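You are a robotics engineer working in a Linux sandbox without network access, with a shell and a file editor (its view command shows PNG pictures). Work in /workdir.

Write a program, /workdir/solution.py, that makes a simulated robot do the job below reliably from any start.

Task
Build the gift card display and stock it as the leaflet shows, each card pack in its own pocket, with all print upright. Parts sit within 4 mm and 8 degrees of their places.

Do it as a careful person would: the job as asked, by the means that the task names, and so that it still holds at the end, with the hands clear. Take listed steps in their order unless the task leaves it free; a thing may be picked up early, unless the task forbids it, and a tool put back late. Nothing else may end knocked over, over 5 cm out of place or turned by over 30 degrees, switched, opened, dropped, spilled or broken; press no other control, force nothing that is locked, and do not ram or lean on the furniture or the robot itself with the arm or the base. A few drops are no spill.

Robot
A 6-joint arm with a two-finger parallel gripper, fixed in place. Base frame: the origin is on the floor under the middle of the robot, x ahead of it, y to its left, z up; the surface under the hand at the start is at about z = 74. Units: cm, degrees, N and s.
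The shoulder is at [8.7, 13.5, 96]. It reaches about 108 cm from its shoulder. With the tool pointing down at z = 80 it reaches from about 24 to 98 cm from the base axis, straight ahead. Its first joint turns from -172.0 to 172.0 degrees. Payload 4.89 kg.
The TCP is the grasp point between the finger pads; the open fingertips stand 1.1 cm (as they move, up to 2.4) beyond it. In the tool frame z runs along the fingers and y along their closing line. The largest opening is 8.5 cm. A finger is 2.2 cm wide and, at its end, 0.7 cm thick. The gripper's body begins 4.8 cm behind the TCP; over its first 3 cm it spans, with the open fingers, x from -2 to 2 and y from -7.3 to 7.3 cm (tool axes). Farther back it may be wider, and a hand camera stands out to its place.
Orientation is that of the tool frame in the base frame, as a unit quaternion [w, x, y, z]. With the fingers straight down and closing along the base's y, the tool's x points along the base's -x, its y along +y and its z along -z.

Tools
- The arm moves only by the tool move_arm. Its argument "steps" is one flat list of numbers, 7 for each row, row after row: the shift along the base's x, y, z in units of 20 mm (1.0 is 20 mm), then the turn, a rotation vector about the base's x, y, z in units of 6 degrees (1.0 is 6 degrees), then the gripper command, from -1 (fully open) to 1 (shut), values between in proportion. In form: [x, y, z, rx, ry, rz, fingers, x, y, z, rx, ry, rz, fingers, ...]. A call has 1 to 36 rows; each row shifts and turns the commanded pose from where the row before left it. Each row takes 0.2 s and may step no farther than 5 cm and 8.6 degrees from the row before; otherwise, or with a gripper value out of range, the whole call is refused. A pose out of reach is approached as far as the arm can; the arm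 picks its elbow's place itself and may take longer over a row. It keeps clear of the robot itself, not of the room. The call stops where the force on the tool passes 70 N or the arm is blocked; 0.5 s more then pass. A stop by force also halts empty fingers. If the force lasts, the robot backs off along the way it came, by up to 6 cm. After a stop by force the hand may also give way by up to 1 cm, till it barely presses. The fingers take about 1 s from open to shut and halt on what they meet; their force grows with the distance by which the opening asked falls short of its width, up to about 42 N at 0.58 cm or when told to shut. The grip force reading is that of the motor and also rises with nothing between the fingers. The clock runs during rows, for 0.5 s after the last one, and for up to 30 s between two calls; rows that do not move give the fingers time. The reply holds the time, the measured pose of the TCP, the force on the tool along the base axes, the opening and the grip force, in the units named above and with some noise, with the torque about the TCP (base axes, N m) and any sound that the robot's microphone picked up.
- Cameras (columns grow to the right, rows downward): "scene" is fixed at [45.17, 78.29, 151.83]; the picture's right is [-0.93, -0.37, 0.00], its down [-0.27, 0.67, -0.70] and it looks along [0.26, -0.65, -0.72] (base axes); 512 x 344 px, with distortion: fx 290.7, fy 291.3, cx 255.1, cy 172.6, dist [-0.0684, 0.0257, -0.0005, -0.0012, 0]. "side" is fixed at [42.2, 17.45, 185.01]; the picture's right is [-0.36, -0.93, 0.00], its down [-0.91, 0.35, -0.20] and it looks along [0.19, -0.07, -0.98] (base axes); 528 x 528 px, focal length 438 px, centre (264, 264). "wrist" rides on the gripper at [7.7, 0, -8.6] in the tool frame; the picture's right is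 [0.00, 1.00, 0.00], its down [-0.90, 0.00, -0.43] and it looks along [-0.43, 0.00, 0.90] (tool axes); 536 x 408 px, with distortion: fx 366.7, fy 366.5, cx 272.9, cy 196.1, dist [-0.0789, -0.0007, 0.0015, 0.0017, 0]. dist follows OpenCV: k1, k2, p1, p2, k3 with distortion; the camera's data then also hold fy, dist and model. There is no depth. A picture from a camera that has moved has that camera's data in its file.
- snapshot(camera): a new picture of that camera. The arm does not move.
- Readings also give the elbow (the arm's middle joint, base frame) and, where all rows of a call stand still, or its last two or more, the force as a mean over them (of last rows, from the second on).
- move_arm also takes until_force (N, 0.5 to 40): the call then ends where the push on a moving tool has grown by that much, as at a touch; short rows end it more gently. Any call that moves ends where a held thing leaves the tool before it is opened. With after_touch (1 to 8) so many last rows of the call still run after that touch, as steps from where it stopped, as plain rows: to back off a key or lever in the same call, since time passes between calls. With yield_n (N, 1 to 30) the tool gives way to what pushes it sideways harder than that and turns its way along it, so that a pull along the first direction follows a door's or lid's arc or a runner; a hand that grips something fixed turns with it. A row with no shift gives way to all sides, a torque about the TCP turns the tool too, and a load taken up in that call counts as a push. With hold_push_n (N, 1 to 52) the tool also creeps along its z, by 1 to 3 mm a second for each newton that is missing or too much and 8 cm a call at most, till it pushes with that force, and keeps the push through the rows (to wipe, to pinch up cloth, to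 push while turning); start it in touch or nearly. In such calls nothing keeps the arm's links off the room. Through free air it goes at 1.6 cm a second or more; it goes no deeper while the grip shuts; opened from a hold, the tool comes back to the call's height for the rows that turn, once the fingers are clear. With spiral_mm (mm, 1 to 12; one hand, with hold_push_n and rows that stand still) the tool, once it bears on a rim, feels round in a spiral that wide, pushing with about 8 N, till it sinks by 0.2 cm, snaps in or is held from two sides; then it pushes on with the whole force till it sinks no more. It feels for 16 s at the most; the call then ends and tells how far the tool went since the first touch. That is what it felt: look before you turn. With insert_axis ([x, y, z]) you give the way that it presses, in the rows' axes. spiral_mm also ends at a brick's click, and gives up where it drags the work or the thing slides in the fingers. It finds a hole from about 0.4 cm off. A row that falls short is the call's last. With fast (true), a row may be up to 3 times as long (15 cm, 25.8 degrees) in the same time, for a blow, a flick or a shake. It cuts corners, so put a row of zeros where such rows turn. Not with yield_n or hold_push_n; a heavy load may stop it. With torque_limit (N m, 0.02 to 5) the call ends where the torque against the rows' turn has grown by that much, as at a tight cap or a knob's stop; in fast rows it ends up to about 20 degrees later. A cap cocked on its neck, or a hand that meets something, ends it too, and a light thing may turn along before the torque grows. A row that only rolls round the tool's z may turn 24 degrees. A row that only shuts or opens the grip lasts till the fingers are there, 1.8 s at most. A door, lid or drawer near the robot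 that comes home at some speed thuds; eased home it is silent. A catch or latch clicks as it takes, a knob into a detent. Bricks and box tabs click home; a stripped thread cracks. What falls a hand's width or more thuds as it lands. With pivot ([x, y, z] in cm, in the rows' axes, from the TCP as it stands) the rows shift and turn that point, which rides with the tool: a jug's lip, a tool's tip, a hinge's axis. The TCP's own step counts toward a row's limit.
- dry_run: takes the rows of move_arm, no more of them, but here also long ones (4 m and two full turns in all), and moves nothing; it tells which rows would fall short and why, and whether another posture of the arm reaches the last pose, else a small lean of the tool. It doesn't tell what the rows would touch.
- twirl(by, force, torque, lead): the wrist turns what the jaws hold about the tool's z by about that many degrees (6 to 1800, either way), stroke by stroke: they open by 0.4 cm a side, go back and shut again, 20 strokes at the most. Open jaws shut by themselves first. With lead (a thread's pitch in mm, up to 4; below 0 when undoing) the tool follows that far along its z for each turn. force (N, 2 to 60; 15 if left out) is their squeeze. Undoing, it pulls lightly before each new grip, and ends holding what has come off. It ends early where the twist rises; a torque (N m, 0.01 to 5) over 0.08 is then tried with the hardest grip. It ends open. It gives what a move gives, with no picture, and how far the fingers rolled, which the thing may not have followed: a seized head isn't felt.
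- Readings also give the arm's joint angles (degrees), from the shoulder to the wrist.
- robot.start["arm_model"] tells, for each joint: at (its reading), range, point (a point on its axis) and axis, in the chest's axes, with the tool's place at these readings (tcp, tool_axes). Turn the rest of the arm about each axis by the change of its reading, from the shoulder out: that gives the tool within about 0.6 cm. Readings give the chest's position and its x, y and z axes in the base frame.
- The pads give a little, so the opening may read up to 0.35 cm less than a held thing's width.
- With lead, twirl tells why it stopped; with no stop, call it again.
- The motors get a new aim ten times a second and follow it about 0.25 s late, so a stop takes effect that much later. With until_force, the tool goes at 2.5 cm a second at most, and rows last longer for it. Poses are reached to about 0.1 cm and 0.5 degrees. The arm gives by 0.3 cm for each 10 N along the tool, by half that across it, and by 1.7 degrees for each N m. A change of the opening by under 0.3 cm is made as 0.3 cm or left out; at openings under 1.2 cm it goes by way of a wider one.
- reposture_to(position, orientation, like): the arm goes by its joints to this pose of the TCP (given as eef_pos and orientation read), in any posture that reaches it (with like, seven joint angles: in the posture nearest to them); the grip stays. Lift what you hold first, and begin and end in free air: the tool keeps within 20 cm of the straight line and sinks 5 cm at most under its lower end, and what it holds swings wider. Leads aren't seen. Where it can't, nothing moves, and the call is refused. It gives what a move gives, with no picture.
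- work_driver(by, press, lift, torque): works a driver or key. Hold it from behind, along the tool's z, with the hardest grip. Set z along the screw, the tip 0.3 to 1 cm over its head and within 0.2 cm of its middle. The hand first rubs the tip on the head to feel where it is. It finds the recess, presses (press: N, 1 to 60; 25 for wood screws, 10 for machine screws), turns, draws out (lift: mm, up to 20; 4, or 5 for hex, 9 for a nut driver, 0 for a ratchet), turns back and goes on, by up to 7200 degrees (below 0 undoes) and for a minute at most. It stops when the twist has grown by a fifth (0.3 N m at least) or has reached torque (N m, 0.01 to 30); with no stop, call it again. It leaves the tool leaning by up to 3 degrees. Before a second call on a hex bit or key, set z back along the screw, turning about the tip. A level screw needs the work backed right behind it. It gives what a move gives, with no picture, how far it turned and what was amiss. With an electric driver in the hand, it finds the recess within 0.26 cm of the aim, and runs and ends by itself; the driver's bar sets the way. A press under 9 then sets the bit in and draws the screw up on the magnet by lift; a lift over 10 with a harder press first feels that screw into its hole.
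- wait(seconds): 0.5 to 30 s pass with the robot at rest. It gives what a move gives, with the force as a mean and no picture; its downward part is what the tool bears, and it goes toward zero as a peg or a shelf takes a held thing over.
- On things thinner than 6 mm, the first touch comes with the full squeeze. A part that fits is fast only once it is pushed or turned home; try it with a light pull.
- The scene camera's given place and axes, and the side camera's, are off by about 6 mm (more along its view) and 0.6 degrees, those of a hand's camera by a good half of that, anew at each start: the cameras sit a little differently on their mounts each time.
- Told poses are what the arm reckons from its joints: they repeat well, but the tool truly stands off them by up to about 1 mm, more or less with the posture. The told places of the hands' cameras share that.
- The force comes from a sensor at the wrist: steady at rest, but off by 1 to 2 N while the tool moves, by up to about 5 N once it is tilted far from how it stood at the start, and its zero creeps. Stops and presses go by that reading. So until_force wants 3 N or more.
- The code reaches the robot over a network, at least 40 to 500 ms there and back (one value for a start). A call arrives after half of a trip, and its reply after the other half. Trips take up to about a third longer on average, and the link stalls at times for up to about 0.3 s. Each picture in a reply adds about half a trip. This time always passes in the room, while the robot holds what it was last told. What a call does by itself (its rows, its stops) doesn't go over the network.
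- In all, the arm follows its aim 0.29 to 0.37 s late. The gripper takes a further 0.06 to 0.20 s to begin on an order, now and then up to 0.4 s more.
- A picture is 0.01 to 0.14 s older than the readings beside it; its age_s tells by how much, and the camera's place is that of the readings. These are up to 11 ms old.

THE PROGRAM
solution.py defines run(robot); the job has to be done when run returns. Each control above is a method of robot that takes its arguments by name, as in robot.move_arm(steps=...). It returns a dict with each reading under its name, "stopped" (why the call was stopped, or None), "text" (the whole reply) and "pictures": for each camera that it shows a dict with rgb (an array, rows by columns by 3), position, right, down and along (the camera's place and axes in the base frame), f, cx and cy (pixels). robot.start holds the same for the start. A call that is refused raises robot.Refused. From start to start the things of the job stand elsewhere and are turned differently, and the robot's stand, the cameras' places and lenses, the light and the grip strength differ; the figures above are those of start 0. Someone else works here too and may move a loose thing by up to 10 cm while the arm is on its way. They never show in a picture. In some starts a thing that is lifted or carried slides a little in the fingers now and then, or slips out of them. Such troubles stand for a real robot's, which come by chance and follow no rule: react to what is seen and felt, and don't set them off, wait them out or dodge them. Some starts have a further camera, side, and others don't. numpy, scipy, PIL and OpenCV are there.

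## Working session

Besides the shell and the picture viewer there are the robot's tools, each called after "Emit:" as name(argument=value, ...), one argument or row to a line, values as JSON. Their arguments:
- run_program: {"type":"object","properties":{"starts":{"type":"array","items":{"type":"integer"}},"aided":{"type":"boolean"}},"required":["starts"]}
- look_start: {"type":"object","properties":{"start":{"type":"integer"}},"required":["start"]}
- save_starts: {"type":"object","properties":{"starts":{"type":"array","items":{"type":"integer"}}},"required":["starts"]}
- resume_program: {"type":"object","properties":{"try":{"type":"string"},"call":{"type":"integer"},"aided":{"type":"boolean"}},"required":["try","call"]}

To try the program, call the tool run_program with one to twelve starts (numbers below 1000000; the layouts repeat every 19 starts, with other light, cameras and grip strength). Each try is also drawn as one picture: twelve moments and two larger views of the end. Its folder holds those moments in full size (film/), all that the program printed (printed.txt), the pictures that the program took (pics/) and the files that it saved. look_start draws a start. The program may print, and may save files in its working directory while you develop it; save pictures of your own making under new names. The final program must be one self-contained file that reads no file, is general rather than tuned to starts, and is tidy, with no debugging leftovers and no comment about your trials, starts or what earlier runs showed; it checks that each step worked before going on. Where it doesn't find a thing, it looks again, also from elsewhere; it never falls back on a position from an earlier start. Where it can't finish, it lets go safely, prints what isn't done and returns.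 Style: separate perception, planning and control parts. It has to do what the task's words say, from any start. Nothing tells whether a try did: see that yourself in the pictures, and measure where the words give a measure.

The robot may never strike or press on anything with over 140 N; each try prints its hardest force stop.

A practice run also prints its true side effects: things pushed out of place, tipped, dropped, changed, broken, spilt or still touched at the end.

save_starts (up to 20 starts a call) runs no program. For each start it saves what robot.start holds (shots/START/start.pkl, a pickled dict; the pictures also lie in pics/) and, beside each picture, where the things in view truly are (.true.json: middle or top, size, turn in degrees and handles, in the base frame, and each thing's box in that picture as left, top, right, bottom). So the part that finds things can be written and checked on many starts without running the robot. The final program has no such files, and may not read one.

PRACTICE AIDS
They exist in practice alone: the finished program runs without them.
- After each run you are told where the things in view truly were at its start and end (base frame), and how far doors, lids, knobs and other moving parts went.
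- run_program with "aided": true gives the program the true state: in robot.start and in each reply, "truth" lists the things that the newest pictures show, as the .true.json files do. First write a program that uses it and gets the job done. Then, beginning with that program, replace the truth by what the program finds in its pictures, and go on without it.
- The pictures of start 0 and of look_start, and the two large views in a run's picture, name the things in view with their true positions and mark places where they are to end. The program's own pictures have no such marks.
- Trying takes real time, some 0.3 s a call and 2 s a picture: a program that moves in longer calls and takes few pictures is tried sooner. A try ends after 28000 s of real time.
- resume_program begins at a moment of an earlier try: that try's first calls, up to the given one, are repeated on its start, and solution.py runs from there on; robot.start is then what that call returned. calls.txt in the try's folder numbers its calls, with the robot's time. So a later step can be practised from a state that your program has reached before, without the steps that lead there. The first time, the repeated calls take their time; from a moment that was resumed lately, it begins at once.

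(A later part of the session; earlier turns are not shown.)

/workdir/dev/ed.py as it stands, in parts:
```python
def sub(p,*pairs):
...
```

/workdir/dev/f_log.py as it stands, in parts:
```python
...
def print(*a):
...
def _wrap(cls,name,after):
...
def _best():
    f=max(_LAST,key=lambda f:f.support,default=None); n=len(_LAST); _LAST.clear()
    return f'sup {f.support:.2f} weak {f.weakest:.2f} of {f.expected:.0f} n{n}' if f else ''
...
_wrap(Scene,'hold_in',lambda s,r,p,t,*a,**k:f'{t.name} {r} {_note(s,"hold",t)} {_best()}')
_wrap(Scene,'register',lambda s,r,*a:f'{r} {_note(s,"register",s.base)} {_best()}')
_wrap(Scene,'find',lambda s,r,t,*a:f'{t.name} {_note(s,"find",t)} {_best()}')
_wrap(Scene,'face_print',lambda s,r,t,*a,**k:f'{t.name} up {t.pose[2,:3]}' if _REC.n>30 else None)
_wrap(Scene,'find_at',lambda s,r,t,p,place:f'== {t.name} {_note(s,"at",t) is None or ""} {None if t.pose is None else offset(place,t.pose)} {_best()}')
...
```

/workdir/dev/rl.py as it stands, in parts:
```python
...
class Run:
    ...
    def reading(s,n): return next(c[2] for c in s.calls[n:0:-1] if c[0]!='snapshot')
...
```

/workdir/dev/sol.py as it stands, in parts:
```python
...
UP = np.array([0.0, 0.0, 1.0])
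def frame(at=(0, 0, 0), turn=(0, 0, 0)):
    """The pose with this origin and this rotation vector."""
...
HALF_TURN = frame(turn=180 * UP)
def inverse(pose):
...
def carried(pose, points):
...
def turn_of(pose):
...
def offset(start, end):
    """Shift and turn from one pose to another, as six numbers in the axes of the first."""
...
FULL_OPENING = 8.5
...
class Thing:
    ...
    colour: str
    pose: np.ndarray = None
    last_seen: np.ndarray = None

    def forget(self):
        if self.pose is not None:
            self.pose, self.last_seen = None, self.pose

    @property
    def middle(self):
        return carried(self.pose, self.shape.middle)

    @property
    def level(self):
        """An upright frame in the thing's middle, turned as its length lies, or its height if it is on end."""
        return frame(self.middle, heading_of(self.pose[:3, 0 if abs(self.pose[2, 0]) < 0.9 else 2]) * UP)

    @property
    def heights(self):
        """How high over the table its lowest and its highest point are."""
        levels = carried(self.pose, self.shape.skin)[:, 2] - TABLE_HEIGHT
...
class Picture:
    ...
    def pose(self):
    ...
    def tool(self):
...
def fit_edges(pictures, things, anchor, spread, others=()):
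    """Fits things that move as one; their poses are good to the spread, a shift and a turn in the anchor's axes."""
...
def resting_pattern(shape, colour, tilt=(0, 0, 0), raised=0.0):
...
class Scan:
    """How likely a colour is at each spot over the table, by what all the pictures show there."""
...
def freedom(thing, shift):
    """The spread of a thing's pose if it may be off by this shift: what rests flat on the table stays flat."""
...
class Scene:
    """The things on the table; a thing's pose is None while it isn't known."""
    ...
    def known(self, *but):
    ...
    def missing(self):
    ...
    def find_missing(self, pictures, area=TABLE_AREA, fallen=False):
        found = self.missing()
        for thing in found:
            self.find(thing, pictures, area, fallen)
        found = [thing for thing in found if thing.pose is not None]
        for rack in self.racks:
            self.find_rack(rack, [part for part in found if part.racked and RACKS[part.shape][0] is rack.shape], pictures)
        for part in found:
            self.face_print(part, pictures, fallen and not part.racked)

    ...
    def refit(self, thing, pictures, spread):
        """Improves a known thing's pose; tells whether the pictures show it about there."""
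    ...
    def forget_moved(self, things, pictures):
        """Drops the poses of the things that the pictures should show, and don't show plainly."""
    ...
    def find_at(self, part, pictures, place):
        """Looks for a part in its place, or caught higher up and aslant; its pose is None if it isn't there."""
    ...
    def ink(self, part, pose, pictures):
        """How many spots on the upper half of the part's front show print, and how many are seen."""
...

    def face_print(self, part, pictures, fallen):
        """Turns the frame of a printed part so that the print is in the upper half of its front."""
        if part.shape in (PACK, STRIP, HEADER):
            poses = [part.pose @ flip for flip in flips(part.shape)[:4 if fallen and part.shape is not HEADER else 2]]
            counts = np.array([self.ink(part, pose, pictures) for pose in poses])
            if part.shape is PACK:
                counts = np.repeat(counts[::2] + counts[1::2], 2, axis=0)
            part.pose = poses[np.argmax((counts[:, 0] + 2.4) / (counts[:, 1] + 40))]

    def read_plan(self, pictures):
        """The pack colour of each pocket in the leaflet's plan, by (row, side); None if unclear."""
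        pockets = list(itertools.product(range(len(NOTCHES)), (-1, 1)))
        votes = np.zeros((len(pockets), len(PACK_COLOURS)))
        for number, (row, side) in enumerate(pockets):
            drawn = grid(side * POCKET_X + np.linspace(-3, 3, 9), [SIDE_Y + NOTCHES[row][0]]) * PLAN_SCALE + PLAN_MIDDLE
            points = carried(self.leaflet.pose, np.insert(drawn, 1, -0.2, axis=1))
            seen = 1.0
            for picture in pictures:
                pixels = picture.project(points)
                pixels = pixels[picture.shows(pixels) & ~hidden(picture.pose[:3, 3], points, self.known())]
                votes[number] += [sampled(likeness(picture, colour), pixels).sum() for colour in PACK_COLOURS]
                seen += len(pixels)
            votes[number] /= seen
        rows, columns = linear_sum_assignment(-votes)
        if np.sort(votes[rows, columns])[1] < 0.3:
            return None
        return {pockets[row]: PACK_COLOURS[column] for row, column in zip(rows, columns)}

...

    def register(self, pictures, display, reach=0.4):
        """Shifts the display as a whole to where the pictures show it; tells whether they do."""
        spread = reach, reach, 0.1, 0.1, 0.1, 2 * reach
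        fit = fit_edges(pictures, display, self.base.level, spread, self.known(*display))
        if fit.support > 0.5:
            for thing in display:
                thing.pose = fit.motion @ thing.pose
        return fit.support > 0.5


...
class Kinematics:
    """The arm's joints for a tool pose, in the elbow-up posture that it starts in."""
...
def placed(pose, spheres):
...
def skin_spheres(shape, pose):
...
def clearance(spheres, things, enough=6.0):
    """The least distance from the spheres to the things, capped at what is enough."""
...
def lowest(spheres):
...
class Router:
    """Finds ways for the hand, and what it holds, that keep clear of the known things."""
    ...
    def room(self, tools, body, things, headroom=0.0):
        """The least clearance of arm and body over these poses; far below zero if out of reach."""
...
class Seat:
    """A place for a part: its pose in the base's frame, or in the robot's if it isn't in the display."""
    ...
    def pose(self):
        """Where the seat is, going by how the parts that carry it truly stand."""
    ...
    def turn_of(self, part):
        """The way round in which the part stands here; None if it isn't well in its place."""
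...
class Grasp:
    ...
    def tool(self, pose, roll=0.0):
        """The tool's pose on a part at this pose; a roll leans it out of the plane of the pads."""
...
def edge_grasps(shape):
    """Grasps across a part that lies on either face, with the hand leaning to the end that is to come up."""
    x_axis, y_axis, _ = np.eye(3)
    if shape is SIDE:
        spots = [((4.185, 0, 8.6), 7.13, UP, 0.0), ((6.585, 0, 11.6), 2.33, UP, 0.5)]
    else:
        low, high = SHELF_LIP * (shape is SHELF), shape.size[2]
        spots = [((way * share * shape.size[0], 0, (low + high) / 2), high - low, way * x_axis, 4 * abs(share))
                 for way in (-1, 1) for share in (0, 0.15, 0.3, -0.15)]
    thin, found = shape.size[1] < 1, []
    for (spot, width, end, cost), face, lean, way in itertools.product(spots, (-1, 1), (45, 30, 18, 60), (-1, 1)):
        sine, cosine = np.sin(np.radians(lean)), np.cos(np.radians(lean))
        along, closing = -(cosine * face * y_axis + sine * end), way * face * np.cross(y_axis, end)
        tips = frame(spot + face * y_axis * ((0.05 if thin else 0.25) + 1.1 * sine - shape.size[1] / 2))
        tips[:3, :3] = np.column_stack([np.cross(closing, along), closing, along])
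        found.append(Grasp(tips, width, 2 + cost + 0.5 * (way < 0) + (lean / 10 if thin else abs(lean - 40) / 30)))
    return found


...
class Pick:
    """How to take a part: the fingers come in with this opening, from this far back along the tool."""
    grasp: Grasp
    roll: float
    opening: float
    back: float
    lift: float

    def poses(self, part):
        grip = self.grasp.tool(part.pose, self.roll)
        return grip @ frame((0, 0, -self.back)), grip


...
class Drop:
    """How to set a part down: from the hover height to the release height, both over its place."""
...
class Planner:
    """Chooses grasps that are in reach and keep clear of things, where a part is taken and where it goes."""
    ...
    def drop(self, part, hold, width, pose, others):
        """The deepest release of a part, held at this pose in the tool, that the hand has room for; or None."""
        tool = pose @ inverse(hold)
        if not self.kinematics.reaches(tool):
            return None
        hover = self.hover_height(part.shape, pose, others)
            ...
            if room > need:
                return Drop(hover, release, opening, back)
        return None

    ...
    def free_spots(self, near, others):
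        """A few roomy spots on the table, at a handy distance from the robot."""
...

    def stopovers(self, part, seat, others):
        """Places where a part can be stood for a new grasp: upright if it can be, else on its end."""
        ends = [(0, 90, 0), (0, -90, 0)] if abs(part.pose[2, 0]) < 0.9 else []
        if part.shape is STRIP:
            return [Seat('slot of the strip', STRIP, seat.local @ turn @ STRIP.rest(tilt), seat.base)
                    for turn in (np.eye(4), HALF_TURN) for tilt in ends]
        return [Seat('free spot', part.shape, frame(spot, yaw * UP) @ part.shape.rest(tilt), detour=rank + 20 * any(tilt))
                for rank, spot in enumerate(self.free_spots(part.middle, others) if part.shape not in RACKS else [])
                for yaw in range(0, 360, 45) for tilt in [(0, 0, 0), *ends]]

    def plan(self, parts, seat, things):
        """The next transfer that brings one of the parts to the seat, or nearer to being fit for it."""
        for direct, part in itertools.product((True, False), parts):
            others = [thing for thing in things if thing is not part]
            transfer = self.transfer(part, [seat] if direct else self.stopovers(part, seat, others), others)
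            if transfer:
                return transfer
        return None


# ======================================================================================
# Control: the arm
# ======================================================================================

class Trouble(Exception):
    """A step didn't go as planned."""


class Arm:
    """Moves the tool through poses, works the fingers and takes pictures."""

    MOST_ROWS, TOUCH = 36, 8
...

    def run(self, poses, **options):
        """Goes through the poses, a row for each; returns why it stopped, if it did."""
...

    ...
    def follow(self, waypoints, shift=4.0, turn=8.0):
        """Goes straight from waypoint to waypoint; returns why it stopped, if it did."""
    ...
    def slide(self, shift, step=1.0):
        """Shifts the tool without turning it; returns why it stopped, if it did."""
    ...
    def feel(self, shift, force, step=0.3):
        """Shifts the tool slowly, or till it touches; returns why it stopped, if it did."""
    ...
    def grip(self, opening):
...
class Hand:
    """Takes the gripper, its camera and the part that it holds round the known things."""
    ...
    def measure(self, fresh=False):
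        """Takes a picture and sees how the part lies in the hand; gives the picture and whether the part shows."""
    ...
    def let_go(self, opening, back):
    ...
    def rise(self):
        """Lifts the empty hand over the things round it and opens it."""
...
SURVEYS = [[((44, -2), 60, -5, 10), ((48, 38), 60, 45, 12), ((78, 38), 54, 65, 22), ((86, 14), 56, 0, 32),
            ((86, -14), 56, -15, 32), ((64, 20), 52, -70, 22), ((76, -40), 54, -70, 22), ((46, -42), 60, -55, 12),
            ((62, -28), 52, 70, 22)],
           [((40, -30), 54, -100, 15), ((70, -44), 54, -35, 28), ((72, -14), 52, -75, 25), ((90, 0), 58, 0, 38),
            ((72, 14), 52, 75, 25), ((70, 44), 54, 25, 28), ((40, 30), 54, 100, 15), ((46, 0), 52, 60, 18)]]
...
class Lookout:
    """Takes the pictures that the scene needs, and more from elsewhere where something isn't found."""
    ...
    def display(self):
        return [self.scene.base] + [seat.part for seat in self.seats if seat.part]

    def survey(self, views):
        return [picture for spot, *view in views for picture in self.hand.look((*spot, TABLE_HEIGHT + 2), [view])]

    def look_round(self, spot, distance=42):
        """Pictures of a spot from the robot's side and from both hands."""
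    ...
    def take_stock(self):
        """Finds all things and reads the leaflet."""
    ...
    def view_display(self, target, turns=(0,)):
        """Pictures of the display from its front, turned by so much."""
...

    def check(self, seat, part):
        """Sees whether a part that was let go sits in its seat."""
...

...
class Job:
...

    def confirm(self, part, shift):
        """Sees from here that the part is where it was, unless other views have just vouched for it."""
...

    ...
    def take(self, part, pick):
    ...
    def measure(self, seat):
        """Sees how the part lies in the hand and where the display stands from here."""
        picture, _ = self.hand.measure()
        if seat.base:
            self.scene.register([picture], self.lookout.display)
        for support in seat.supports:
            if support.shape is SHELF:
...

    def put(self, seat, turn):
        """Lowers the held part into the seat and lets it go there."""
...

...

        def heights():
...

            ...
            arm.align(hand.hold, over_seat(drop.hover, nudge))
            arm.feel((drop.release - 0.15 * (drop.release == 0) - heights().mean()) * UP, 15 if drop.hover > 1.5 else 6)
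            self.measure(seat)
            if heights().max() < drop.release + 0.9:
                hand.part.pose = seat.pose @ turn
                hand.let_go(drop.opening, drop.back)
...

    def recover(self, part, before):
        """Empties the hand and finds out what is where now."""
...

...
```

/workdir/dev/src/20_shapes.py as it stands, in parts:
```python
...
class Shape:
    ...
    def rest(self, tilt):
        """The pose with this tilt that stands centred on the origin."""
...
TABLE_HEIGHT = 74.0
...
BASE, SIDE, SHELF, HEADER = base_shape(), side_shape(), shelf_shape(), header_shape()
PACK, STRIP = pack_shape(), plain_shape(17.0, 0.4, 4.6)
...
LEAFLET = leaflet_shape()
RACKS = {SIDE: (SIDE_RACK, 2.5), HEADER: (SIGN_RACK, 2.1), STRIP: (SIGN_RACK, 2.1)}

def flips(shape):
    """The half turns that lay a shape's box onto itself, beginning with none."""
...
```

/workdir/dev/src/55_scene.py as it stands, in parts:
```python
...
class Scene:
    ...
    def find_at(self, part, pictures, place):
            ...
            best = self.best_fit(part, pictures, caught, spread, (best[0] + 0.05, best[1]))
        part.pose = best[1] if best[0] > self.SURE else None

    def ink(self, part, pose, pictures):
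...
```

```bash
cd /workdir/dev && cat > /tmp/e4.py <<'EOF'
from ed import sub
sub('src/20_shapes.py',("RACKS = {SIDE:","PRINTED = PACK, STRIP, HEADER\nRACKS = {SIDE:"))
s=open('/workdir/dev/src/55_scene.py').read()
a=s.index("    def face_print("); b=s.index("    def read_plan(")
s=s[:a]+'''    def face_print(self, part, pictures, either_way_up, enough=1.0):
        """Turns the frame of a printed part so that the print is in the upper half of its front.

        It stays as it is if that shows a large enough share of ink. Packs are printed on both faces.
        """
        if part.shape in PRINTED and part.pose is not None:
            count = 4 if either_way_up and part.shape is not HEADER else 2
            poses = [part.pose @ flip for flip in flips(part.shape)[:count]]
            counts = np.array([self.ink(part, pose, pictures) for pose in poses])
            if part.shape is PACK:
                counts = np.repeat(counts[::2] + counts[1::2], 2, axis=0)
            part.pose = poses[np.argmax(np.minimum((counts[:, 0] + 2.4) / (counts[:, 1] + 40), enough))]

'''+s[b:]
a=s.index("    def register(")
s=s[:a]+'''    def register(self, pictures, display, reach=0.4, guess=None):
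        """Shifts the display as a whole to where the pictures show it; False if they show that it is gone."""
        motion = np.eye(4) if guess is None else guess @ inverse(self.base.pose)
        trials = [replace(thing, pose=motion @ thing.pose) for thing in display]
        fit = fit_edges(pictures, trials, trials[0].level, (reach, reach, 0.1, 0.1, 0.1, 2 * reach), self.known(*display))
        if fit.merit > self.LIKELY:
            for thing, trial in zip(display, trials):
                thing.pose = fit.motion @ trial.pose
        return fit.merit > self.LIKELY or (guess is None and (fit.merit > 0.6 or fit.expected < 60))

    def relocate(self, pictures, display):
        """Searches the pictures for a display that has been moved; tells whether it is found."""
        guesses = Scan(pictures, self.known(*display)).guesses(resting_pattern(BASE, 'blue'))
        poses = [pose if pose[:3, 0] @ self.base.pose[:3, 0] > 0 else pose @ HALF_TURN for _, pose in guesses]
        return any(self.register(pictures, display, 2.0, pose) for pose in poses)

'''
s=s.replace("self.face_print(part, pictures, fallen and not part.racked)","self.face_print(part, pictures, either_way_up=abs(part.pose[2, 2]) < 0.7)")
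open('/workdir/dev/src/55_scene.py','w').write(s+'\n')

s=open('/workdir/dev/src/70_planner.py').read()
a=s.index("    def stopovers(")
s=s[:a]+'''    def stopovers(self, part, seat, others):
        """Places where a part can be put for a new grasp: upright if it can be, else on its end, else flat."""
        upright, on_end = part.pose[2, 2] > 0.9, abs(part.pose[2, 0]) > 0.9
        ends = [] if upright or on_end else [(0, 90, 0), (0, -90, 0)]
        if part.shape in RACKS:
            return [Seat('slot of the strip', STRIP, seat.local @ turn @ STRIP.rest(tilt), seat.base)
                    for turn in (np.eye(4), HALF_TURN) for tilt in ends if part.shape is STRIP]
        tilts = [(0, 0, 0), *ends, (90, 0, 0), (-90, 0, 0)][:1 if upright else None]
        return [Seat('free spot', part.shape, frame(spot, yaw * UP) @ part.shape.rest(tilt),
                     detour=rank + 20 * bool(tilt[1]) + 40 * bool(tilt[0]))
                for rank, spot in enumerate(self.free_spots(part.middle, others))
                for yaw in range(0, 360, 45) for tilt in tilts]

    def plan(self, seat, loose, things):
        """The next transfer toward filling the seat, or None.

        A part goes there directly, else to a stopover; failing that, a part that hems it in is moved away.
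        """
        parts = sorted(filter(seat.takes, loose), key=lambda part: np.linalg.norm(part.middle - self.kinematics.origin))
        gaps = {other: clearance(skin_spheres(other.shape, other.pose), parts, 9.0) for other in loose
                if other not in parts and other.shape not in RACKS}
        neighbours = sorted((other for other in gaps if gaps[other] < 9.0), key=gaps.get)
        for direct, part in [*itertools.product((True, False), parts), *itertools.product([False], neighbours)]:
            others = [thing for thing in things if thing is not part]
            transfer = self.transfer(part, [seat] if direct else self.stopovers(part, seat, others), others)
            if transfer:
                return transfer
        return None


'''
s=s.replace("(45, 30, 18, 60), (-1, 1)):","(45, 30, 18, 60, 0), (-1, 1)):")
open('/workdir/dev/src/70_planner.py','w').write(s)

sub('src/80_control.py',("""    def run(self, poses, **options):""","""    @property
    def force(self):
        return np.array(self.reading['ft_force'], float)

    def run(self, poses, **options):"""))

s=open('/workdir/dev/src/90_job.py').read()
a=s.index("    def check(self, seat, part):"); b=s.index("    def confirm(")
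s=s[:a]+'''    def sits(self, seat, part, pictures):
        """Whether the pictures show the part in the seat, with its print upright and to the front."""
        self.scene.find_at(part, pictures, seat.pose)
        self.scene.face_print(part, pictures, either_way_up=True, enough=0.16)
        return seat.turn_of(part) is not None

    def check(self, seat, part):
        """Notes a part as seated if it is seen in its seat."""
        target = carried(self.scene.base.pose, seat.local[:3, 3] / 2 + 5 * UP)
        for turns in ((0,), (40, -40)):
            pictures = self.view_display(target, turns)
            self.scene.register(pictures, self.display)
            if self.sits(seat, part, pictures):
                seat.part = part
                return
        raise Trouble(f'the {seat.name} is not in its seat')

    def check_stopover(self, part):
        if not self.scene.refit(part, self.look_round(part.middle, 36), freedom(part, 0.8)):
            raise Trouble(f'the {part.name} does not stand as it was put')

    def inspect(self):
        """Looks over the whole display, and counts a seat as empty again if its part is no longer in it."""
        pictures = self.view_display(self.scene.base.middle + 7 * UP, (35, -35, 0))
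        self.scene.register(pictures, self.display)
        for seat in self.seats:
            if seat.part and seat.shape in PRINTED and not self.sits(seat, seat.part, pictures):
                seat.part = None

    def review(self, spot, seat=None):
        """Finds again whatever has moved or fallen round a spot; a part may have fallen into its seat."""
        scene, middle = self.scene, self.scene.base.middle
        front = self.view_display(middle + 4 * UP)
        if not scene.register(front, self.display) and not scene.relocate(self.look_round(middle, 50), self.display):
            raise Trouble('the display is lost from sight')
        pictures = self.look_round(np.append(spot[:2], TABLE_HEIGHT + 2))
        scene.forget_moved(self.loose, pictures)
        for part in list(filter(seat.takes, scene.missing()))[:1] if seat else ():
            scene.find_at(part, front, seat.pose)
        scene.find_missing(pictures, [(centre - 30, centre + 30) for centre in spot[:2]], fallen=True)
        for views in SURVEYS:
            if scene.missing():
                scene.find_missing(self.survey(views), fallen=True)


# ======================================================================================
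# Control: the job
# ======================================================================================

class Job:
    """Fills the seats in their order, and takes up again what goes wrong."""

    ROUNDS, MOST_ATTEMPTS = 2, 12
    NUDGES = (0, 0), (0, 0), (0.12, 0), (-0.12, 0), (0, 0.12), (0, -0.12)

    def __init__(self, robot):
        self.scene, kinematics = Scene(), Kinematics(robot.start)
        self.arm, self.router = Arm(robot, kinematics, self.scene.camera), Router(kinematics)
        self.planner, self.hand = Planner(self.router), Hand(self.arm, self.router, self.scene)
        self.lookout = Lookout(self.hand)
        self.attempts, self.vouched, self.home = Counter(), set(), None

'''+s[b:]
s=s.replace('''        return [self.scene.base] + [seat.part for seat in self.seats if seat.part]
''','''        return [self.scene.base] + [seat.part for seat in self.seats if seat.part]

    @property
    def loose(self):
        return [part for part in self.scene.known(*self.display) if part in self.scene.parts]
''')
s=s.replace('''        if seat.base:
            self.scene.register([picture], self.lookout.display)
''','''        if seat.base and not self.scene.register([picture], self.lookout.display):
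            raise Trouble('the display has moved')
''')
s=s.replace('''            arm.feel((drop.release - 0.15 * (drop.release == 0) - heights().mean()) * UP, 15 if drop.hover > 1.5 else 6)
            self.measure(seat)
            if heights().max() < drop.release + 0.9:
''','''            load, depth = arm.force[2], heights().mean() - (drop.release or -0.15)
            bears = arm.feel(-depth * UP, 15 if drop.in_slot else 6) or arm.force[2] > load + 5
            self.measure(seat)
            if heights().max() < 0.9 + (0 if bears else drop.release):
''')
a=s.index("    def recover(")
s=s[:a]+'''    def empty_hand(self):
        """Puts a held part back where it stood; failing that, lowers it till it rests and lets it go."""
        arm, hand = self.arm, self.hand
        if hand.part:
            arm.grip(0.0)
            with suppress(Trouble):
                if arm.opening > 0.2:
                    self.put(self.home, np.eye(4))
        if hand.part:
            hand.part.pose = self.home.pose
            hand.part.forget()
            if arm.opening > 0.2:
                arm.feel((TABLE_HEIGHT - lowest(placed(arm.tool, hand.body))) * UP, 5, 0.5)
                hand.let_go(min(arm.opening + 1.0, FULL_OPENING), 3.0)
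            hand.part = None

    def recover(self, seat, part, before):
        """Empties the hand and finds out what is where now."""
        self.empty_hand()
        spot = self.arm.tool[:3, 3] if part.pose is None else part.middle
        self.hand.rise()
        self.lookout.review(spot, seat)
        if part.pose is not None and np.abs(offset(before, part.pose) / (1, 1, 1, 8, 8, 8)).max() < 0.5:
            self.vouched.add(part)
        else:
            self.vouched.discard(part)

    def carry_out(self, transfer, seat):
        self.take(transfer.part, transfer.pick)
        self.put(transfer.seat, transfer.turn)
        self.hand.rise()
        if transfer.seat is seat:
            self.lookout.check(seat, transfer.part)
        else:
            self.lookout.check_stopover(transfer.part)

    def advance(self, seat):
        """Takes the next step toward filling the seat, and looks again if that goes wrong."""
        parts = list(filter(seat.takes, self.lookout.loose))
        arrived = [part for part in parts if seat.turn_of(part) is not None]
        transfer = None if arrived else self.planner.plan(seat, self.lookout.loose, self.scene.known())
        part = transfer.part if transfer else (arrived or parts)[0]
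        before = part.pose
        self.attempts[seat] += 1 if transfer else 4
        try:
            if arrived:
                self.lookout.check(seat, part)
            elif transfer:
                self.carry_out(transfer, seat)
            else:
                raise Trouble(f'no grasp is found for the {seat.name}')
        except Trouble as trouble:
            print(f'Looking again, as {trouble}.')
            self.recover(seat, part, before)

    def empty_seats(self):
        return [seat for seat in self.lookout.seats if not seat.part]

    def next_seat(self):
        """The first empty seat that can be filled."""
        return next((seat for seat in self.empty_seats()
                     if self.attempts[seat] < self.MOST_ATTEMPTS and any(map(seat.takes, self.lookout.loose))
                     and all(support.part for support in seat.supports)), None)

    def work(self):
        self.lookout.take_stock()
        for rounds_left in reversed(range(self.ROUNDS)):
            self.attempts.clear()
            for seat in iter(self.next_seat, None):
                self.advance(seat)
            self.lookout.inspect()
            if not self.empty_seats():
                return
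            if rounds_left:
                self.lookout.review(self.scene.base.middle, self.empty_seats()[0])
        raise Trouble('all attempts are used up')


def run(robot):
    job = Job(robot)
    try:
        job.work()
        print('The display is built and stocked.')
    except Trouble as trouble:
        job.empty_hand()
        with suppress(Trouble):
            job.hand.rise()
        undone = ', '.join(seat.name for seat in job.empty_seats()) or 'everything'
        print(f'Stopped, as {trouble}. Not done: {undone}.')
'''
open('/workdir/dev/src/90_job.py','w').write(s)
sub('src/70_planner.py',('''    opening: float
    back: float


@dataclass
class Transfer''','''    opening: float
    back: float
    in_slot: bool


@dataclass
class Transfer'''),("return Drop(hover, release, opening, back)","return Drop(hover, release, opening, back, hover > 2)"))
EOF
PYTHONPATH=. python /tmp/e4.py && python -c "import lib" && sed -n '/def take_stock/,/def view_display/p' src/90_job.py | head -5; python -m pyflakes sol.py 2>&1 | head
```

```text
    def take_stock(self):
        """Finds all things and reads the leaflet."""
        scene, pictures = self.scene, []
        for views, close_views in zip(SURVEYS, BASE_VIEWS):
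            pictures += self.survey(views)
python3.13: No module named pyflakes
```

```bash
cd /workdir/dev && cat > /tmp/e5.py <<'EOF'
from ed import sub
sub('src/55_scene.py',("""        part.pose = best[1] if best[0] > self.SURE else None
""","""        part.forget()
        part.pose = best[1] if best[0] > self.SURE else None
"""))
sub('src/90_job.py',("""            hand.part.pose = self.home.pose
            hand.part.forget()
""","""            hand.part.pose = arm.tool @ hand.hold
            hand.part.forget()
"""),("""        spot = self.arm.tool[:3, 3] if part.pose is None else part.middle
        self.hand.rise()
        self.lookout.review(spot, seat)
""","""        self.hand.rise()
        self.lookout.review(carried(part.last_seen if part.pose is None else part.pose, part.shape.middle), seat)
"""))
s=open('/workdir/dev/f_log.py').read()
s=s.replace("_wrap(Scene,'register',lambda s,r,*a:","_wrap(Scene,'register',lambda s,r,*a,**k:").replace("if _REC.n>30 else None","if _REC.n>30 and t.pose is not None and t.shape in PRINTED and t.pose[2,2]<0.9 else None")
s=s.replace("f=max(_LAST,key=lambda f:f.support,default=None)","f=max(_LAST,key=lambda f:f.merit,default=None)")
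open('/workdir/dev/f_log.py','w').write(s)
EOF
PYTHONPATH=. python /tmp/e5.py && cat > f_drop.py <<'EOF'
# practice only: lets parts fall on purpose, to exercise the rescue
_KINDS=(SHELF,PACK); _CHANCE=0.6; _DROPPED=Counter(); _RNG=None
_take=Job.take
def _take_and_drop(self,part,pick):
    global _RNG
    _take(self,part,pick)
    if _RNG is None: _RNG=np.random.default_rng(int(abs(part.middle[1])*1e5))
    _DROPPED[part]+=1
    if part.shape in _KINDS and _DROPPED[part]==1 and part.pose[2,2]>0.9 and _RNG.random()<_CHANCE:
        arm=self.arm; arm.slide(_RNG.uniform(4,7)*UP)
        level=replace(part,pose=arm.tool@self.hand.hold).level
        for way in _RNG.permutation([-1,1]):
            goal=level@frame(turn=(way*_RNG.uniform(25,40),0,0))@inverse(level)@arm.tool
            if self.router.room([goal],self.hand.body,self.scene.known(part))>0.5: arm.follow([goal]); break
        arm.grip(arm.opening+2.5); arm.grip(0.0)
        raise Trouble(f'PRACTICE DROP of the {part.name}')
Job.take=_take_and_drop
EOF
python build.py f_log.py f_drop.py
```

```text
1992 lines
```

Emit:
run_program(
  starts=[40,46,52,55],
  aided=true,
)

```text
start 40: the program ran to its end; ended at 3933 s after 1732 calls; force stops 0; side effects: none; picture: runs/012_start40/film.png
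truly, at the start (base frame, cm): stepped side middle [91.0, -24.0, 81.9], turned -105.0 degrees; stepped side middle [95.8, -25.3, 81.9], turned -105.0 degrees; card shelf middle [55.1, 30.8, 75.6], turned -150.0 degrees; card shelf middle [60.1, 8.1, 75.6], turned -103.0 degrees; card shelf middle [73.1, 33.5, 75.6], turned -73.0 degrees; green card pack middle [78.0, -11.5, 76.7], turned -151.0 degrees; red card pack middle [93.4, 16.3, 76.7], turned -113.0 degrees; purple card pack middle [59.0, -8.8, 76.7], turned 122.0 degrees; pink card pack middle [77.3, -20.3, 76.7], turned 105.0 degrees; orange card pack middle [90.2, -9.3, 76.7], turned -98.0 degrees; blue card pack middle [49.2, -27.4, 76.7], turned 98.0 degrees; orange strip middle [90.4, 39.7, 76.8], turned -86.0 degrees; header sign middle [94.7, 40.0, 79.8], turned -86.0 degrees; display base middle [77.5, 7.0, 75.3], turned -90.0 degrees
truly, at the end (base frame, cm): stepped side middle [78.3, 17.2, 82.1], turned 0.0 degrees; stepped side middle [78.3, -3.1, 82.1], turned 0.0 degrees; card shelf middle [72.8, 7.1, 78.8], turned -90.0 degrees; card shelf middle [77.6, 15.1, 81.5], turned 90.0 degrees; card shelf middle [82.4, 7.1, 85.2], turned -90.0 degrees; green card pack middle [72.7, 11.8, 81.1], turned -90.0 degrees; red card pack middle [72.8, 2.2, 81.1], turned -90.0 degrees; purple card pack middle [77.7, 9.7, 82.2], turned -90.0 degrees; pink card pack middle [78.1, 1.2, 80.9], turned 74.0 degrees; orange card pack middle [82.3, 11.8, 87.5], turned -90.0 degrees; blue card pack middle [82.4, 2.2, 87.5], turned -90.0 degrees; orange strip middle [69.1, 7.1, 77.0], turned -90.0 degrees; header sign middle [84.9, 38.8, 75.3], turned -86.0 degrees; display base middle [77.5, 7.0, 75.3], turned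 -90.0 degrees
35 troubles; Stopped, as all attempts are used up. Not done: purple pack, pink pack, header.

start 46: the program ran to its end; ended at 1537 s after 674 calls; force stops 0; side effects: none; picture: runs/012_start46/film.png
truly, at the start (base frame, cm): stepped side middle [67.0, -38.8, 81.9], turned -97.0 degrees; stepped side middle [72.0, -39.4, 81.9], turned -97.0 degrees; card shelf middle [38.0, 9.1, 75.6], turned 73.0 degrees; card shelf middle [53.2, 23.5, 75.6], turned -89.0 degrees; card shelf middle [58.6, 24.2, 75.6], turned 87.0 degrees; green card pack middle [60.6, -45.9, 76.7], turned -70.0 degrees; red card pack middle [87.7, -33.9, 76.7], turned -8.0 degrees; purple card pack middle [56.6, -27.3, 76.7], turned 4.0 degrees; pink card pack middle [58.4, -34.0, 76.7], turned 23.0 degrees; orange card pack middle [44.0, -43.4, 76.7], turned -29.0 degrees; blue card pack middle [35.2, -19.9, 76.7], turned 63.0 degrees; orange strip middle [71.2, 24.4, 76.8], turned -95.0 degrees; header sign middle [75.5, 24.0, 79.8], turned -95.0 degrees; sign rack middle [73.4, 24.2, 75.0], turned -95.0 degrees; display base middle [57.5, -8.0, 75.3], turned -90.0 degrees
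truly, at the end (base frame, cm): stepped side middle [58.3, 2.1, 82.1], turned 0.0 degrees; stepped side middle [58.3, -18.1, 82.1], turned 0.0 degrees; card shelf middle [62.4, -8.1, 85.2], turned 90.0 degrees; card shelf middle [52.8, -8.0, 78.8], turned 90.0 degrees; card shelf middle [57.6, -8.0, 82.0], turned 90.0 degrees; green card pack middle [52.9, -3.1, 81.1], turned 90.0 degrees; red card pack middle [52.8, -12.9, 81.1], turned 90.0 degrees; purple card pack middle [57.7, -3.2, 84.3], turned 90.0 degrees; pink card pack middle [57.6, -12.9, 84.3], turned -90.0 degrees; orange card pack middle [62.5, -3.4, 87.5], turned 90.0 degrees; blue card pack middle [62.5, -13.0, 87.5], turned 90.0 degrees; orange strip middle [49.1, -8.0, 77.0], turned -90.0 degrees; header sign middle [64.9, -8.0, 91.5], turned -90.0 degrees; display base middle [57.5, -8.0, 75.3], turned -90.0 degrees
6 troubles; The display is built and stocked.

start 52: the program ran to its end; ended at 1907 s after 747 calls; force stops 0; side effects: none; picture: runs/012_start52/film.png
truly, at the start (base frame, cm): stepped side middle [80.0, -36.2, 81.9], turned -64.0 degrees; stepped side middle [84.5, -33.9, 81.9], turned -64.0 degrees; card shelf middle [44.8, 11.4, 75.6], turned -123.0 degrees; card shelf middle [64.6, 28.9, 75.6], turned -69.0 degrees; card shelf middle [87.8, 1.8, 75.6], turned 91.0 degrees; green card pack middle [41.8, -28.6, 76.7], turned 46.0 degrees; red card pack middle [56.8, -22.5, 76.7], turned -111.0 degrees; purple card pack middle [42.3, -11.2, 76.7], turned -60.0 degrees; pink card pack middle [70.5, -47.0, 76.7], turned -84.0 degrees; orange card pack middle [70.2, -23.8, 76.7], turned 98.0 degrees; blue card pack middle [59.0, -45.4, 76.7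], turned 87.0 degrees; orange strip middle [82.7, 28.6, 76.8], turned -89.0 degrees; header sign middle [87.0, 28.7, 79.8], turned -89.0 degrees
truly, at the end (base frame, cm): stepped side middle [68.3, 7.1, 82.1], turned 0.0 degrees; stepped side middle [68.3, -13.1, 82.1], turned 0.0 degrees; card shelf middle [67.6, -3.0, 82.0], turned 90.0 degrees; card shelf middle [62.8, -2.9, 78.8], turned 90.0 degrees; card shelf middle [72.4, -2.9, 85.2], turned -90.0 degrees; green card pack middle [62.8, 2.0, 81.1], turned 91.0 degrees; red card pack middle [62.8, -7.7, 81.1], turned 90.0 degrees; purple card pack middle [67.6, 1.9, 84.3], turned -90.0 degrees; pink card pack middle [67.6, -7.8, 84.3], turned -90.0 degrees; orange card pack middle [72.4, 1.9, 87.5], turned 90.0 degrees; blue card pack middle [72.4, -7.9, 87.5], turned 90.0 degrees; orange strip middle [59.1, -3.0, 77.0], turned -90.0 degrees; header sign middle [74.9, -3.1, 91.5], turned -90.0 degrees; display base middle [67.5, -3.0, 75.3], turned -90.0 degrees
9 troubles; The display is built and stocked.

start 55: the program ran to its end; ended at 2246 s after 887 calls; force stops 0; side effects: none; picture: runs/012_start55/film.png
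truly, at the start (base frame, cm): stepped side middle [77.0, -41.9, 81.9], turned -108.0 degrees; stepped side middle [81.8, -43.5, 81.9], turned -108.0 degrees; card shelf middle [46.5, 10.4, 75.6], turned 94.0 degrees; card shelf middle [58.0, 16.9, 75.6], turned -95.0 degrees; card shelf middle [66.3, 16.3, 75.6], turned -101.0 degrees; green card pack middle [63.3, -33.4, 76.7], turned 148.0 degrees; red card pack middle [80.5, -3.2, 76.7], turned -89.0 degrees; purple card pack middle [41.9, -36.3, 76.7], turned -90.0 degrees; pink card pack middle [78.4, -26.8, 76.7], turned -171.0 degrees; orange card pack middle [46.0, -24.0, 76.7], turned 126.0 degrees; blue card pack middle [74.2, -56.0, 76.7], turned -175.0 degrees; orange strip middle [74.5, 19.9, 76.8], turned -85.0 degrees; header sign middle [78.8, 20.3, 79.8], turned -85.0 degrees; display base middle [62.5, -13.0, 75.3], turned -90.0 degrees; side rack middle [79.4, -42.7, 75.0], turned -108.0 degrees; leaflet middle [94.9, -9.7, 87.3], turned -88.0 degrees
truly, at the end (base frame, cm): stepped side middle [63.3, -2.9, 82.1], turned 0.0 degrees; stepped side middle [63.3, -23.1, 82.1], turned 0.0 degrees; card shelf middle [62.6, -12.9, 82.0], turned -90.0 degrees; card shelf middle [67.4, -12.9, 85.2], turned 90.0 degrees; card shelf middle [57.8, -12.9, 78.8], turned -90.0 degrees; green card pack middle [57.8, -8.1, 81.1], turned -90.0 degrees; red card pack middle [57.8, -17.7, 81.1], turned -90.0 degrees; purple card pack middle [36.0, -41.9, 78.3], turned 0.0 degrees; pink card pack middle [62.6, -17.7, 84.3], turned 90.0 degrees; orange card pack middle [67.4, -8.1, 87.5], turned 90.0 degrees; blue card pack middle [67.4, -17.8, 87.5], turned 90.0 degrees; orange strip middle [54.1, -13.1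, 77.0], turned -90.0 degrees; header sign middle [70.1, -13.0, 91.5], turned -90.0 degrees; display base middle [62.5, -13.0, 75.3], turned -90.0 degrees
29 troubles; Stopped, as all attempts are used up. Not done: purple pack.
```

```bash
cd /workdir/dev && cat > ev.sh <<'EOF'
#!/bin/bash
# ev.sh run [first last] : the events of a run
grep -E "^PRINT|^plan:|^find:|^face_print|^route|^  #" /workdir/runs/$1/log.txt | awk '/^  #/{n=$1;next}{print n,$0}' | awk '!/find:/ || substr($1,2)>30' | sed -E 's/ \([0-9.]+s\)//; s/; the commanded pose is now the measured one//; s/Looking again, as //; s/ +/ /g; s/\[ /[/g; s/ open .*//; s/ pack//g; s/ of [0-9]+ n/ n/; s/(\.[0-9])[0-9]( |\])/\1\2/g' | cut -c1-130 | sed -n "${2:-1},${3:-999}p"
EOF
chmod +x ev.sh; ./ev.sh 012_start46; ./ev.sh 012_start52
```

```text
#26 plan: side -> left side tilt 0 tips [-1.6 0. -7.9 0. 0. 0. ] roll 0
#88 plan: side -> right side tilt 0 tips [-1.6 0. -7.9 0. 0. 0. ] roll 0
#111 plan: shelf -> shelf 1 tilt 0 tips [-0. 0. -1.2 -0. -0. -180. ] roll 0
#124 PRINT PRACTICE DROP of the shelf.
#135 plan: shelf -> shelf 1 tilt 0 tips [-0. 0. -1.2 0. 0. 0. ] roll 0
#166 plan: shelf -> shelf 2 tilt 0 tips [-0. 0. -1.2 0. 0. 0. ] roll 0
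#192 plan: shelf -> free spot tilt 45 tips [-0. -0.2 -2. 84.9 35.1 35.1] roll 0
#197 PRINT the shelf has moved.
#207 plan: shelf -> free spot tilt 45 tips [-0. -0.2 -2. 84.9 35.1 35.1] roll 0
#236 plan: shelf -> shelf 3 tilt 60 tips [-0. 0. -1.2 0. 30. 0. ] roll 0
#261 plan: orange -> orange tilt 0 tips [-0. 0. -3.8 0. 0. 0. ] roll 0
#274 PRINT PRACTICE DROP of the orange.
#285 face_print: orange up [0. 1. 0.]
#285 plan: orange -> free spot tilt 45 tips [-0. 0.2 -2.7 -41.7 -100.8 100.8] roll 0
#311 plan: orange -> orange tilt 45 tips [-0. 0. -3.8 68.8 -0. -166.3 ] roll 0
#335 plan: blue -> blue tilt 0 tips [-0. 0. -3.8 0. 0. 0. ] roll 0
#359 plan: purple -> purple tilt 0 tips [-0. 0. -3.8 -0. -0. -180. ] roll 0
#372 PRINT PRACTICE DROP of the purple.
#383 find: purple at [54.3 -25.6 74.7] up [0. 1. 0.] sup 0.9 weak 0.9 n5
#383 face_print: purple up [0. 1. 0.]
#383 plan: purple -> free spot tilt 30 tips [-0. -0. -2.7 -29.5 -110.4 110.4 ] roll 0
#413 plan: purple -> purple tilt 45 tips [2.6 0. -3.8 68.8 -0. -166.3 ] roll 0
#438 plan: pink -> pink tilt 0 tips [-0. 0. -3.8 0. 0. 0. ] roll 0
#451 PRINT PRACTICE DROP of the pink.
#462 find: pink at [56.9 -38.5 74.8] up [-0. 1. -0.] sup 0.9 weak 0.9 n5
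#462 face_print: pink up [0. 1. 0.]
#462 plan: pink -> free spot tilt 30 tips [-0. -0. -2.7 87.7 23.5 23.5] roll 0
#490 plan: pink -> pink tilt 30 tips [-2.6 0. -3.8 -90. 0. -155.8] roll 0
#518 plan: green -> green tilt 0 tips [-0. 0. -3.8 0. 0. 0. ] roll 0
#531 PRINT PRACTICE DROP of the green.
#542 find: green at [60.9 -45.4 74.8 ] up [-0. 1. -0.] sup 0.8 weak 0.8 n5
#542 face_print: green up [0. 1. 0.]
#542 plan: green -> free spot tilt 45 tips [-0. 0.2 -2.7 -41.7 -100.8 100.8] roll 0
#568 plan: green -> green tilt 45 tips [2.6 0. -3.8 68.8 -0. -166.3 ] roll 0
#592 plan: red -> red tilt 45 tips [-2.6 0. -3.8 -68.8 0. -166.3 ] roll 0
#618 plan: header -> header tilt 3 tips [-5.2 0. -7.6 -0. -0. -180. ] roll 0
#641 plan: strip -> strip tilt 2 tips [-2. 0. -3.7 -0. -0. -180. ] roll 0
#674 PRINT The display is built and stocked.
#26 plan: side -> left side tilt 0 tips [-1.6 0. -7.9 0. 0. 0. ] roll 0
#48 plan: side -> right side tilt 0 tips [-1.6 0. -7.9 0. 0. 0. ] roll 0
#58 PRINT the arm stopped on its way: stopped in row 12: the held thing left the tool.
#69 find: side at [81.0 -18.8 74.9] up [0.1 -0.9 -0.1] sup 0.8 weak 0.8 n45
#69 plan: side -> right side tilt 38 tips [-4.1 -0.2 -8.6 -46.7 -46.7 -80.9] roll 0
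#92 plan: shelf -> shelf 1 tilt 0 tips [-0. 0. -1.2 -0. -0. -180. ] roll 0
#97 PRINT the shelf has moved.
#107 plan: shelf -> shelf 1 tilt 0 tips [-0. 0. -1.2 0. 0. 0. ] roll 0
#120 PRINT PRACTICE DROP of the shelf.
#131 plan: shelf -> shelf 1 tilt 0 tips [-0. 0. -1.2 0. 0. 0. ] roll 0
#144 PRINT PRACTICE DROP of the shelf.
#155 plan: shelf -> shelf 1 tilt 0 tips [-0. 0. -1.2 -0. -0. -180. ] roll 0
#181 plan: shelf -> shelf 2 tilt 0 tips [-0. 0. -1.2 -0. -0. -180. ] roll 0
#194 PRINT PRACTICE DROP of the shelf.
#205 plan: shelf -> free spot tilt 45 tips [-0. -0.2 -2. 84.9 35.1 35.1] roll 0
#231 plan: shelf -> shelf 2 tilt 60 tips [-0. 0. -1.2 0. 30. 0. ] roll 0
#257 plan: shelf -> free spot tilt 30 tips [-0. -0.5 -2. -29.5 -110.4 110.4 ] roll 0
#284 plan: shelf -> shelf 3 tilt 60 tips [-0. 0. -1.2 46.5 -0. -173.8] roll 0
#308 plan: orange -> orange tilt 0 tips [-0. 0. -3.8 -0. -0. -180. ] roll 0
#332 plan: blue -> blue tilt 0 tips [-0. 0. -3.8 -0. -0. -180. ] roll 0
#358 plan: purple -> purple tilt 0 tips [-0. 0. -3.8 -0. -0. -180. ] roll 0
#382 plan: pink -> pink tilt 0 tips [-0. 0. -3.8 -0. -0. -180. ] roll 0
#395 PRINT PRACTICE DROP of the pink.
#406 find: pink at [68.4 -47.4 74.8] up [-0. 1. -0.] sup 0.9 weak 0.8 n5
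#406 face_print: pink up [-0. 1. -0.]
#406 plan: pink -> free spot tilt 45 tips [-0. 0.2 -2.7 84.9 -35.1 -35.1] roll 0
#432 plan: pink -> pink tilt 30 tips [2.6 0. -3.8 0. -60. 0. ] roll 0
#442 PRINT the arm stopped on its way: stopped in row 5: the held thing left the tool.
#453 find: pink at [66.0 -51.5 74.8] up [0. 1. 0.] sup 0.8 weak 0.6 n5
#453 face_print: pink up [-0. 1. -0.]
#453 plan: pink -> free spot tilt 45 tips [-0. 0.2 -2.7 -41.7 -100.8 100.8] roll 0
#490 plan: pink -> pink tilt 45 tips [2.6 0. -3.8 0. -45. 0. ] roll 0
#524 PRINT the pink is not in its seat.
#534 plan: pink -> pink tilt 2 tips [-0. 0. -3.8 0. -15. 0. ] roll 0
#587 plan: green -> green tilt 0 tips [-0. 0. -3.8 0. 0. 0. ] roll 0
#600 PRINT PRACTICE DROP of the green.
#611 find: green at [38.9 -25.0 74.8] up [-0. 1. -0.] sup 0.9 weak 0.8 n6
#611 face_print: green up [0. 1. 0.]
#611 plan: green -> free spot tilt 45 tips [-0. 0.2 -2.7 -41.7 -100.8 100.8] roll 0
#641 plan: green -> green tilt 45 tips [2.6 0. -3.8 0. -45. 0. ] roll 0
#667 plan: red -> red tilt 0 tips [-0. 0. -3.8 0. 0. 0. ] roll 0
#690 plan: header -> header tilt 2 tips [5.2 0. -7.6 0. 0. 0. ] roll 0
#718 plan: strip -> strip tilt 2 tips [-2. 0. -3.7 -0. -0. -180. ] roll 0
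#747 PRINT The display is built and stocked.
```

```bash
cd /workdir/dev && ./ev.sh 012_start55 1 60
```

```text
#26 plan: side -> left side tilt 0 tips [-1.6 0. -7.9 0. 0. 0. ] roll 0
#50 plan: side -> right side tilt 0 tips [-1.6 0. -7.9 0. 0. 0. ] roll 0
#73 plan: shelf -> shelf 1 tilt 0 tips [-0. 0. -1.2 -0. -0. -180. ] roll 0
#86 PRINT PRACTICE DROP of the shelf.
#97 find: shelf at [50.2 10.6 75.3] up [0. 1. 0.] sup 0.8 weak 0.8 n21
#97 plan: shelf -> shelf 1 tilt 0 tips [-0. 0. -1.2 -0. -0. -180. ] roll 0
#110 PRINT PRACTICE DROP of the shelf.
#121 plan: shelf -> shelf 1 tilt 0 tips [6. 0. -1.2 0. 0. 0. ] roll 0
#134 PRINT PRACTICE DROP of the shelf.
#145 plan: shelf -> shelf 1 tilt 0 tips [-0. 0. -1.2 0. 0. 0. ] roll 0
#170 plan: shelf -> free spot tilt 45 tips [-0. -0.2 -2. 84.9 35.1 35.1] roll 0
#199 plan: shelf -> shelf 2 tilt 60 tips [-0. 0. -1.2 -46.5 0. -173.8] roll 0
#227 plan: shelf -> free spot tilt 45 tips [-0. -0.2 -2. 84.9 35.1 35.1] roll 0
#257 plan: shelf -> shelf 3 tilt 60 tips [-0. 0. -1.2 -46.5 0. -173.8] roll 0
#282 plan: orange -> orange tilt 0 tips [-0. 0. -3.8 0. 0. 0. ] roll 0
#309 plan: blue -> blue tilt 0 tips [-0. 0. -3.8 -0. -0. -180. ] roll 0
#322 PRINT PRACTICE DROP of the blue.
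#333 find: blue at [68.4 -53.6 74.8] up [0. 1. 0.] sup 0.9 weak 0.9 n5
#333 face_print: blue up [-0. 1. -0.]
#333 plan: blue -> free spot tilt 45 tips [-0. 0.2 -2.7 84.9 35.1 35.1] roll 0
#362 plan: blue -> blue tilt 60 tips [-0. 0. -3.8 -46.5 0. -173.8] roll 0
#385 plan: purple -> purple tilt 0 tips [-0. 0. -3.8 0. 0. 0. ] roll 0
#398 PRINT PRACTICE DROP of the purple.
#409 find: purple at [39.8 -35.4 74.8] up [0. 1. 0.] sup 0.9 weak 0.8 n5
#409 face_print: purple up [-0. 1. -0.]
#409 plan: purple -> free spot tilt 45 tips [-0. 0.2 -2.7 84.9 35.1 35.1] roll 0
#436 plan: purple -> purple tilt 45 tips [-2.6 0. -3.8 0. 45. 0. ] roll 0
#436 PRINT there is no way to the purple.
#446 plan: purple -> purple tilt 45 tips [-2.6 0. -3.8 0. 45. 0. ] roll 0
#446 PRINT there is no way to the purple.
#456 plan: purple -> purple tilt 45 tips [-2.6 0. -3.8 0. 45. 0. ] roll 0
#456 PRINT there is no way to the purple.
#466 plan: purple -> purple tilt 45 tips [-2.6 0. -3.8 0. 45. 0. ] roll 0
#466 PRINT there is no way to the purple.
#476 plan: purple -> purple tilt 45 tips [-2.6 0. -3.8 0. 45. 0. ] roll 0
#476 PRINT there is no way to the purple.
#486 plan: purple -> purple tilt 45 tips [-2.6 0. -3.8 0. 45. 0. ] roll 0
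#486 PRINT there is no way to the purple.
#496 plan: purple -> purple tilt 45 tips [-2.6 0. -3.8 0. 45. 0. ] roll 0
#496 PRINT there is no way to the purple.
#506 plan: purple -> purple tilt 45 tips [-2.6 0. -3.8 0. 45. 0. ] roll 0
#506 PRINT there is no way to the purple.
#516 plan: purple -> purple tilt 45 tips [-2.6 0. -3.8 0. 45. 0. ] roll 0
#516 PRINT there is no way to the purple.
#526 plan: purple -> purple tilt 45 tips [-2.6 0. -3.8 0. 45. 0. ] roll 0
#526 PRINT there is no way to the purple.
#536 plan: pink -> pink tilt 0 tips [-0. 0. -3.8 0. 0. 0. ] roll 0
#562 plan: green -> green tilt 0 tips [-0. 0. -3.8 -0. -0. -180. ] roll 0
#575 PRINT PRACTICE DROP of the green.
#586 find: green at [63.3 -36.7 74.8] up [-0. 1. -0.] sup 0.9 weak 0.8 n5
#586 face_print: green up [-0. 1. -0.]
#586 plan: green -> free spot tilt 45 tips [-0. 0.2 -2.7 84.9 35.1 35.1] roll 0
#615 plan: green -> green tilt 45 tips [-0. 0. -3.8 -68.8 0. -166.3 ] roll 0
#641 plan: red -> red tilt 0 tips [-0. 0. -3.8 -0. -0. -180. ] roll 0
#654 PRINT PRACTICE DROP of the red.
#665 find: red at [80.0 -2.3 76.7] up [0. 0. 1.] sup 0.9 weak 0.9 n11
#665 plan: red -> red tilt 0 tips [-0. 0. -3.8 -0. -0. -180. ] roll 0
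#691 plan: header -> header tilt 3 tips [5.2 0. -7.6 0. 0. 0. ] roll 0
#717 plan: strip -> strip tilt 2 tips [-2. 0. -3.7 -0. -0. -180. ] roll 0
#759 plan: purple -> purple tilt 45 tips [-2.6 0. -3.8 0. 45. 0. ] roll 0
```

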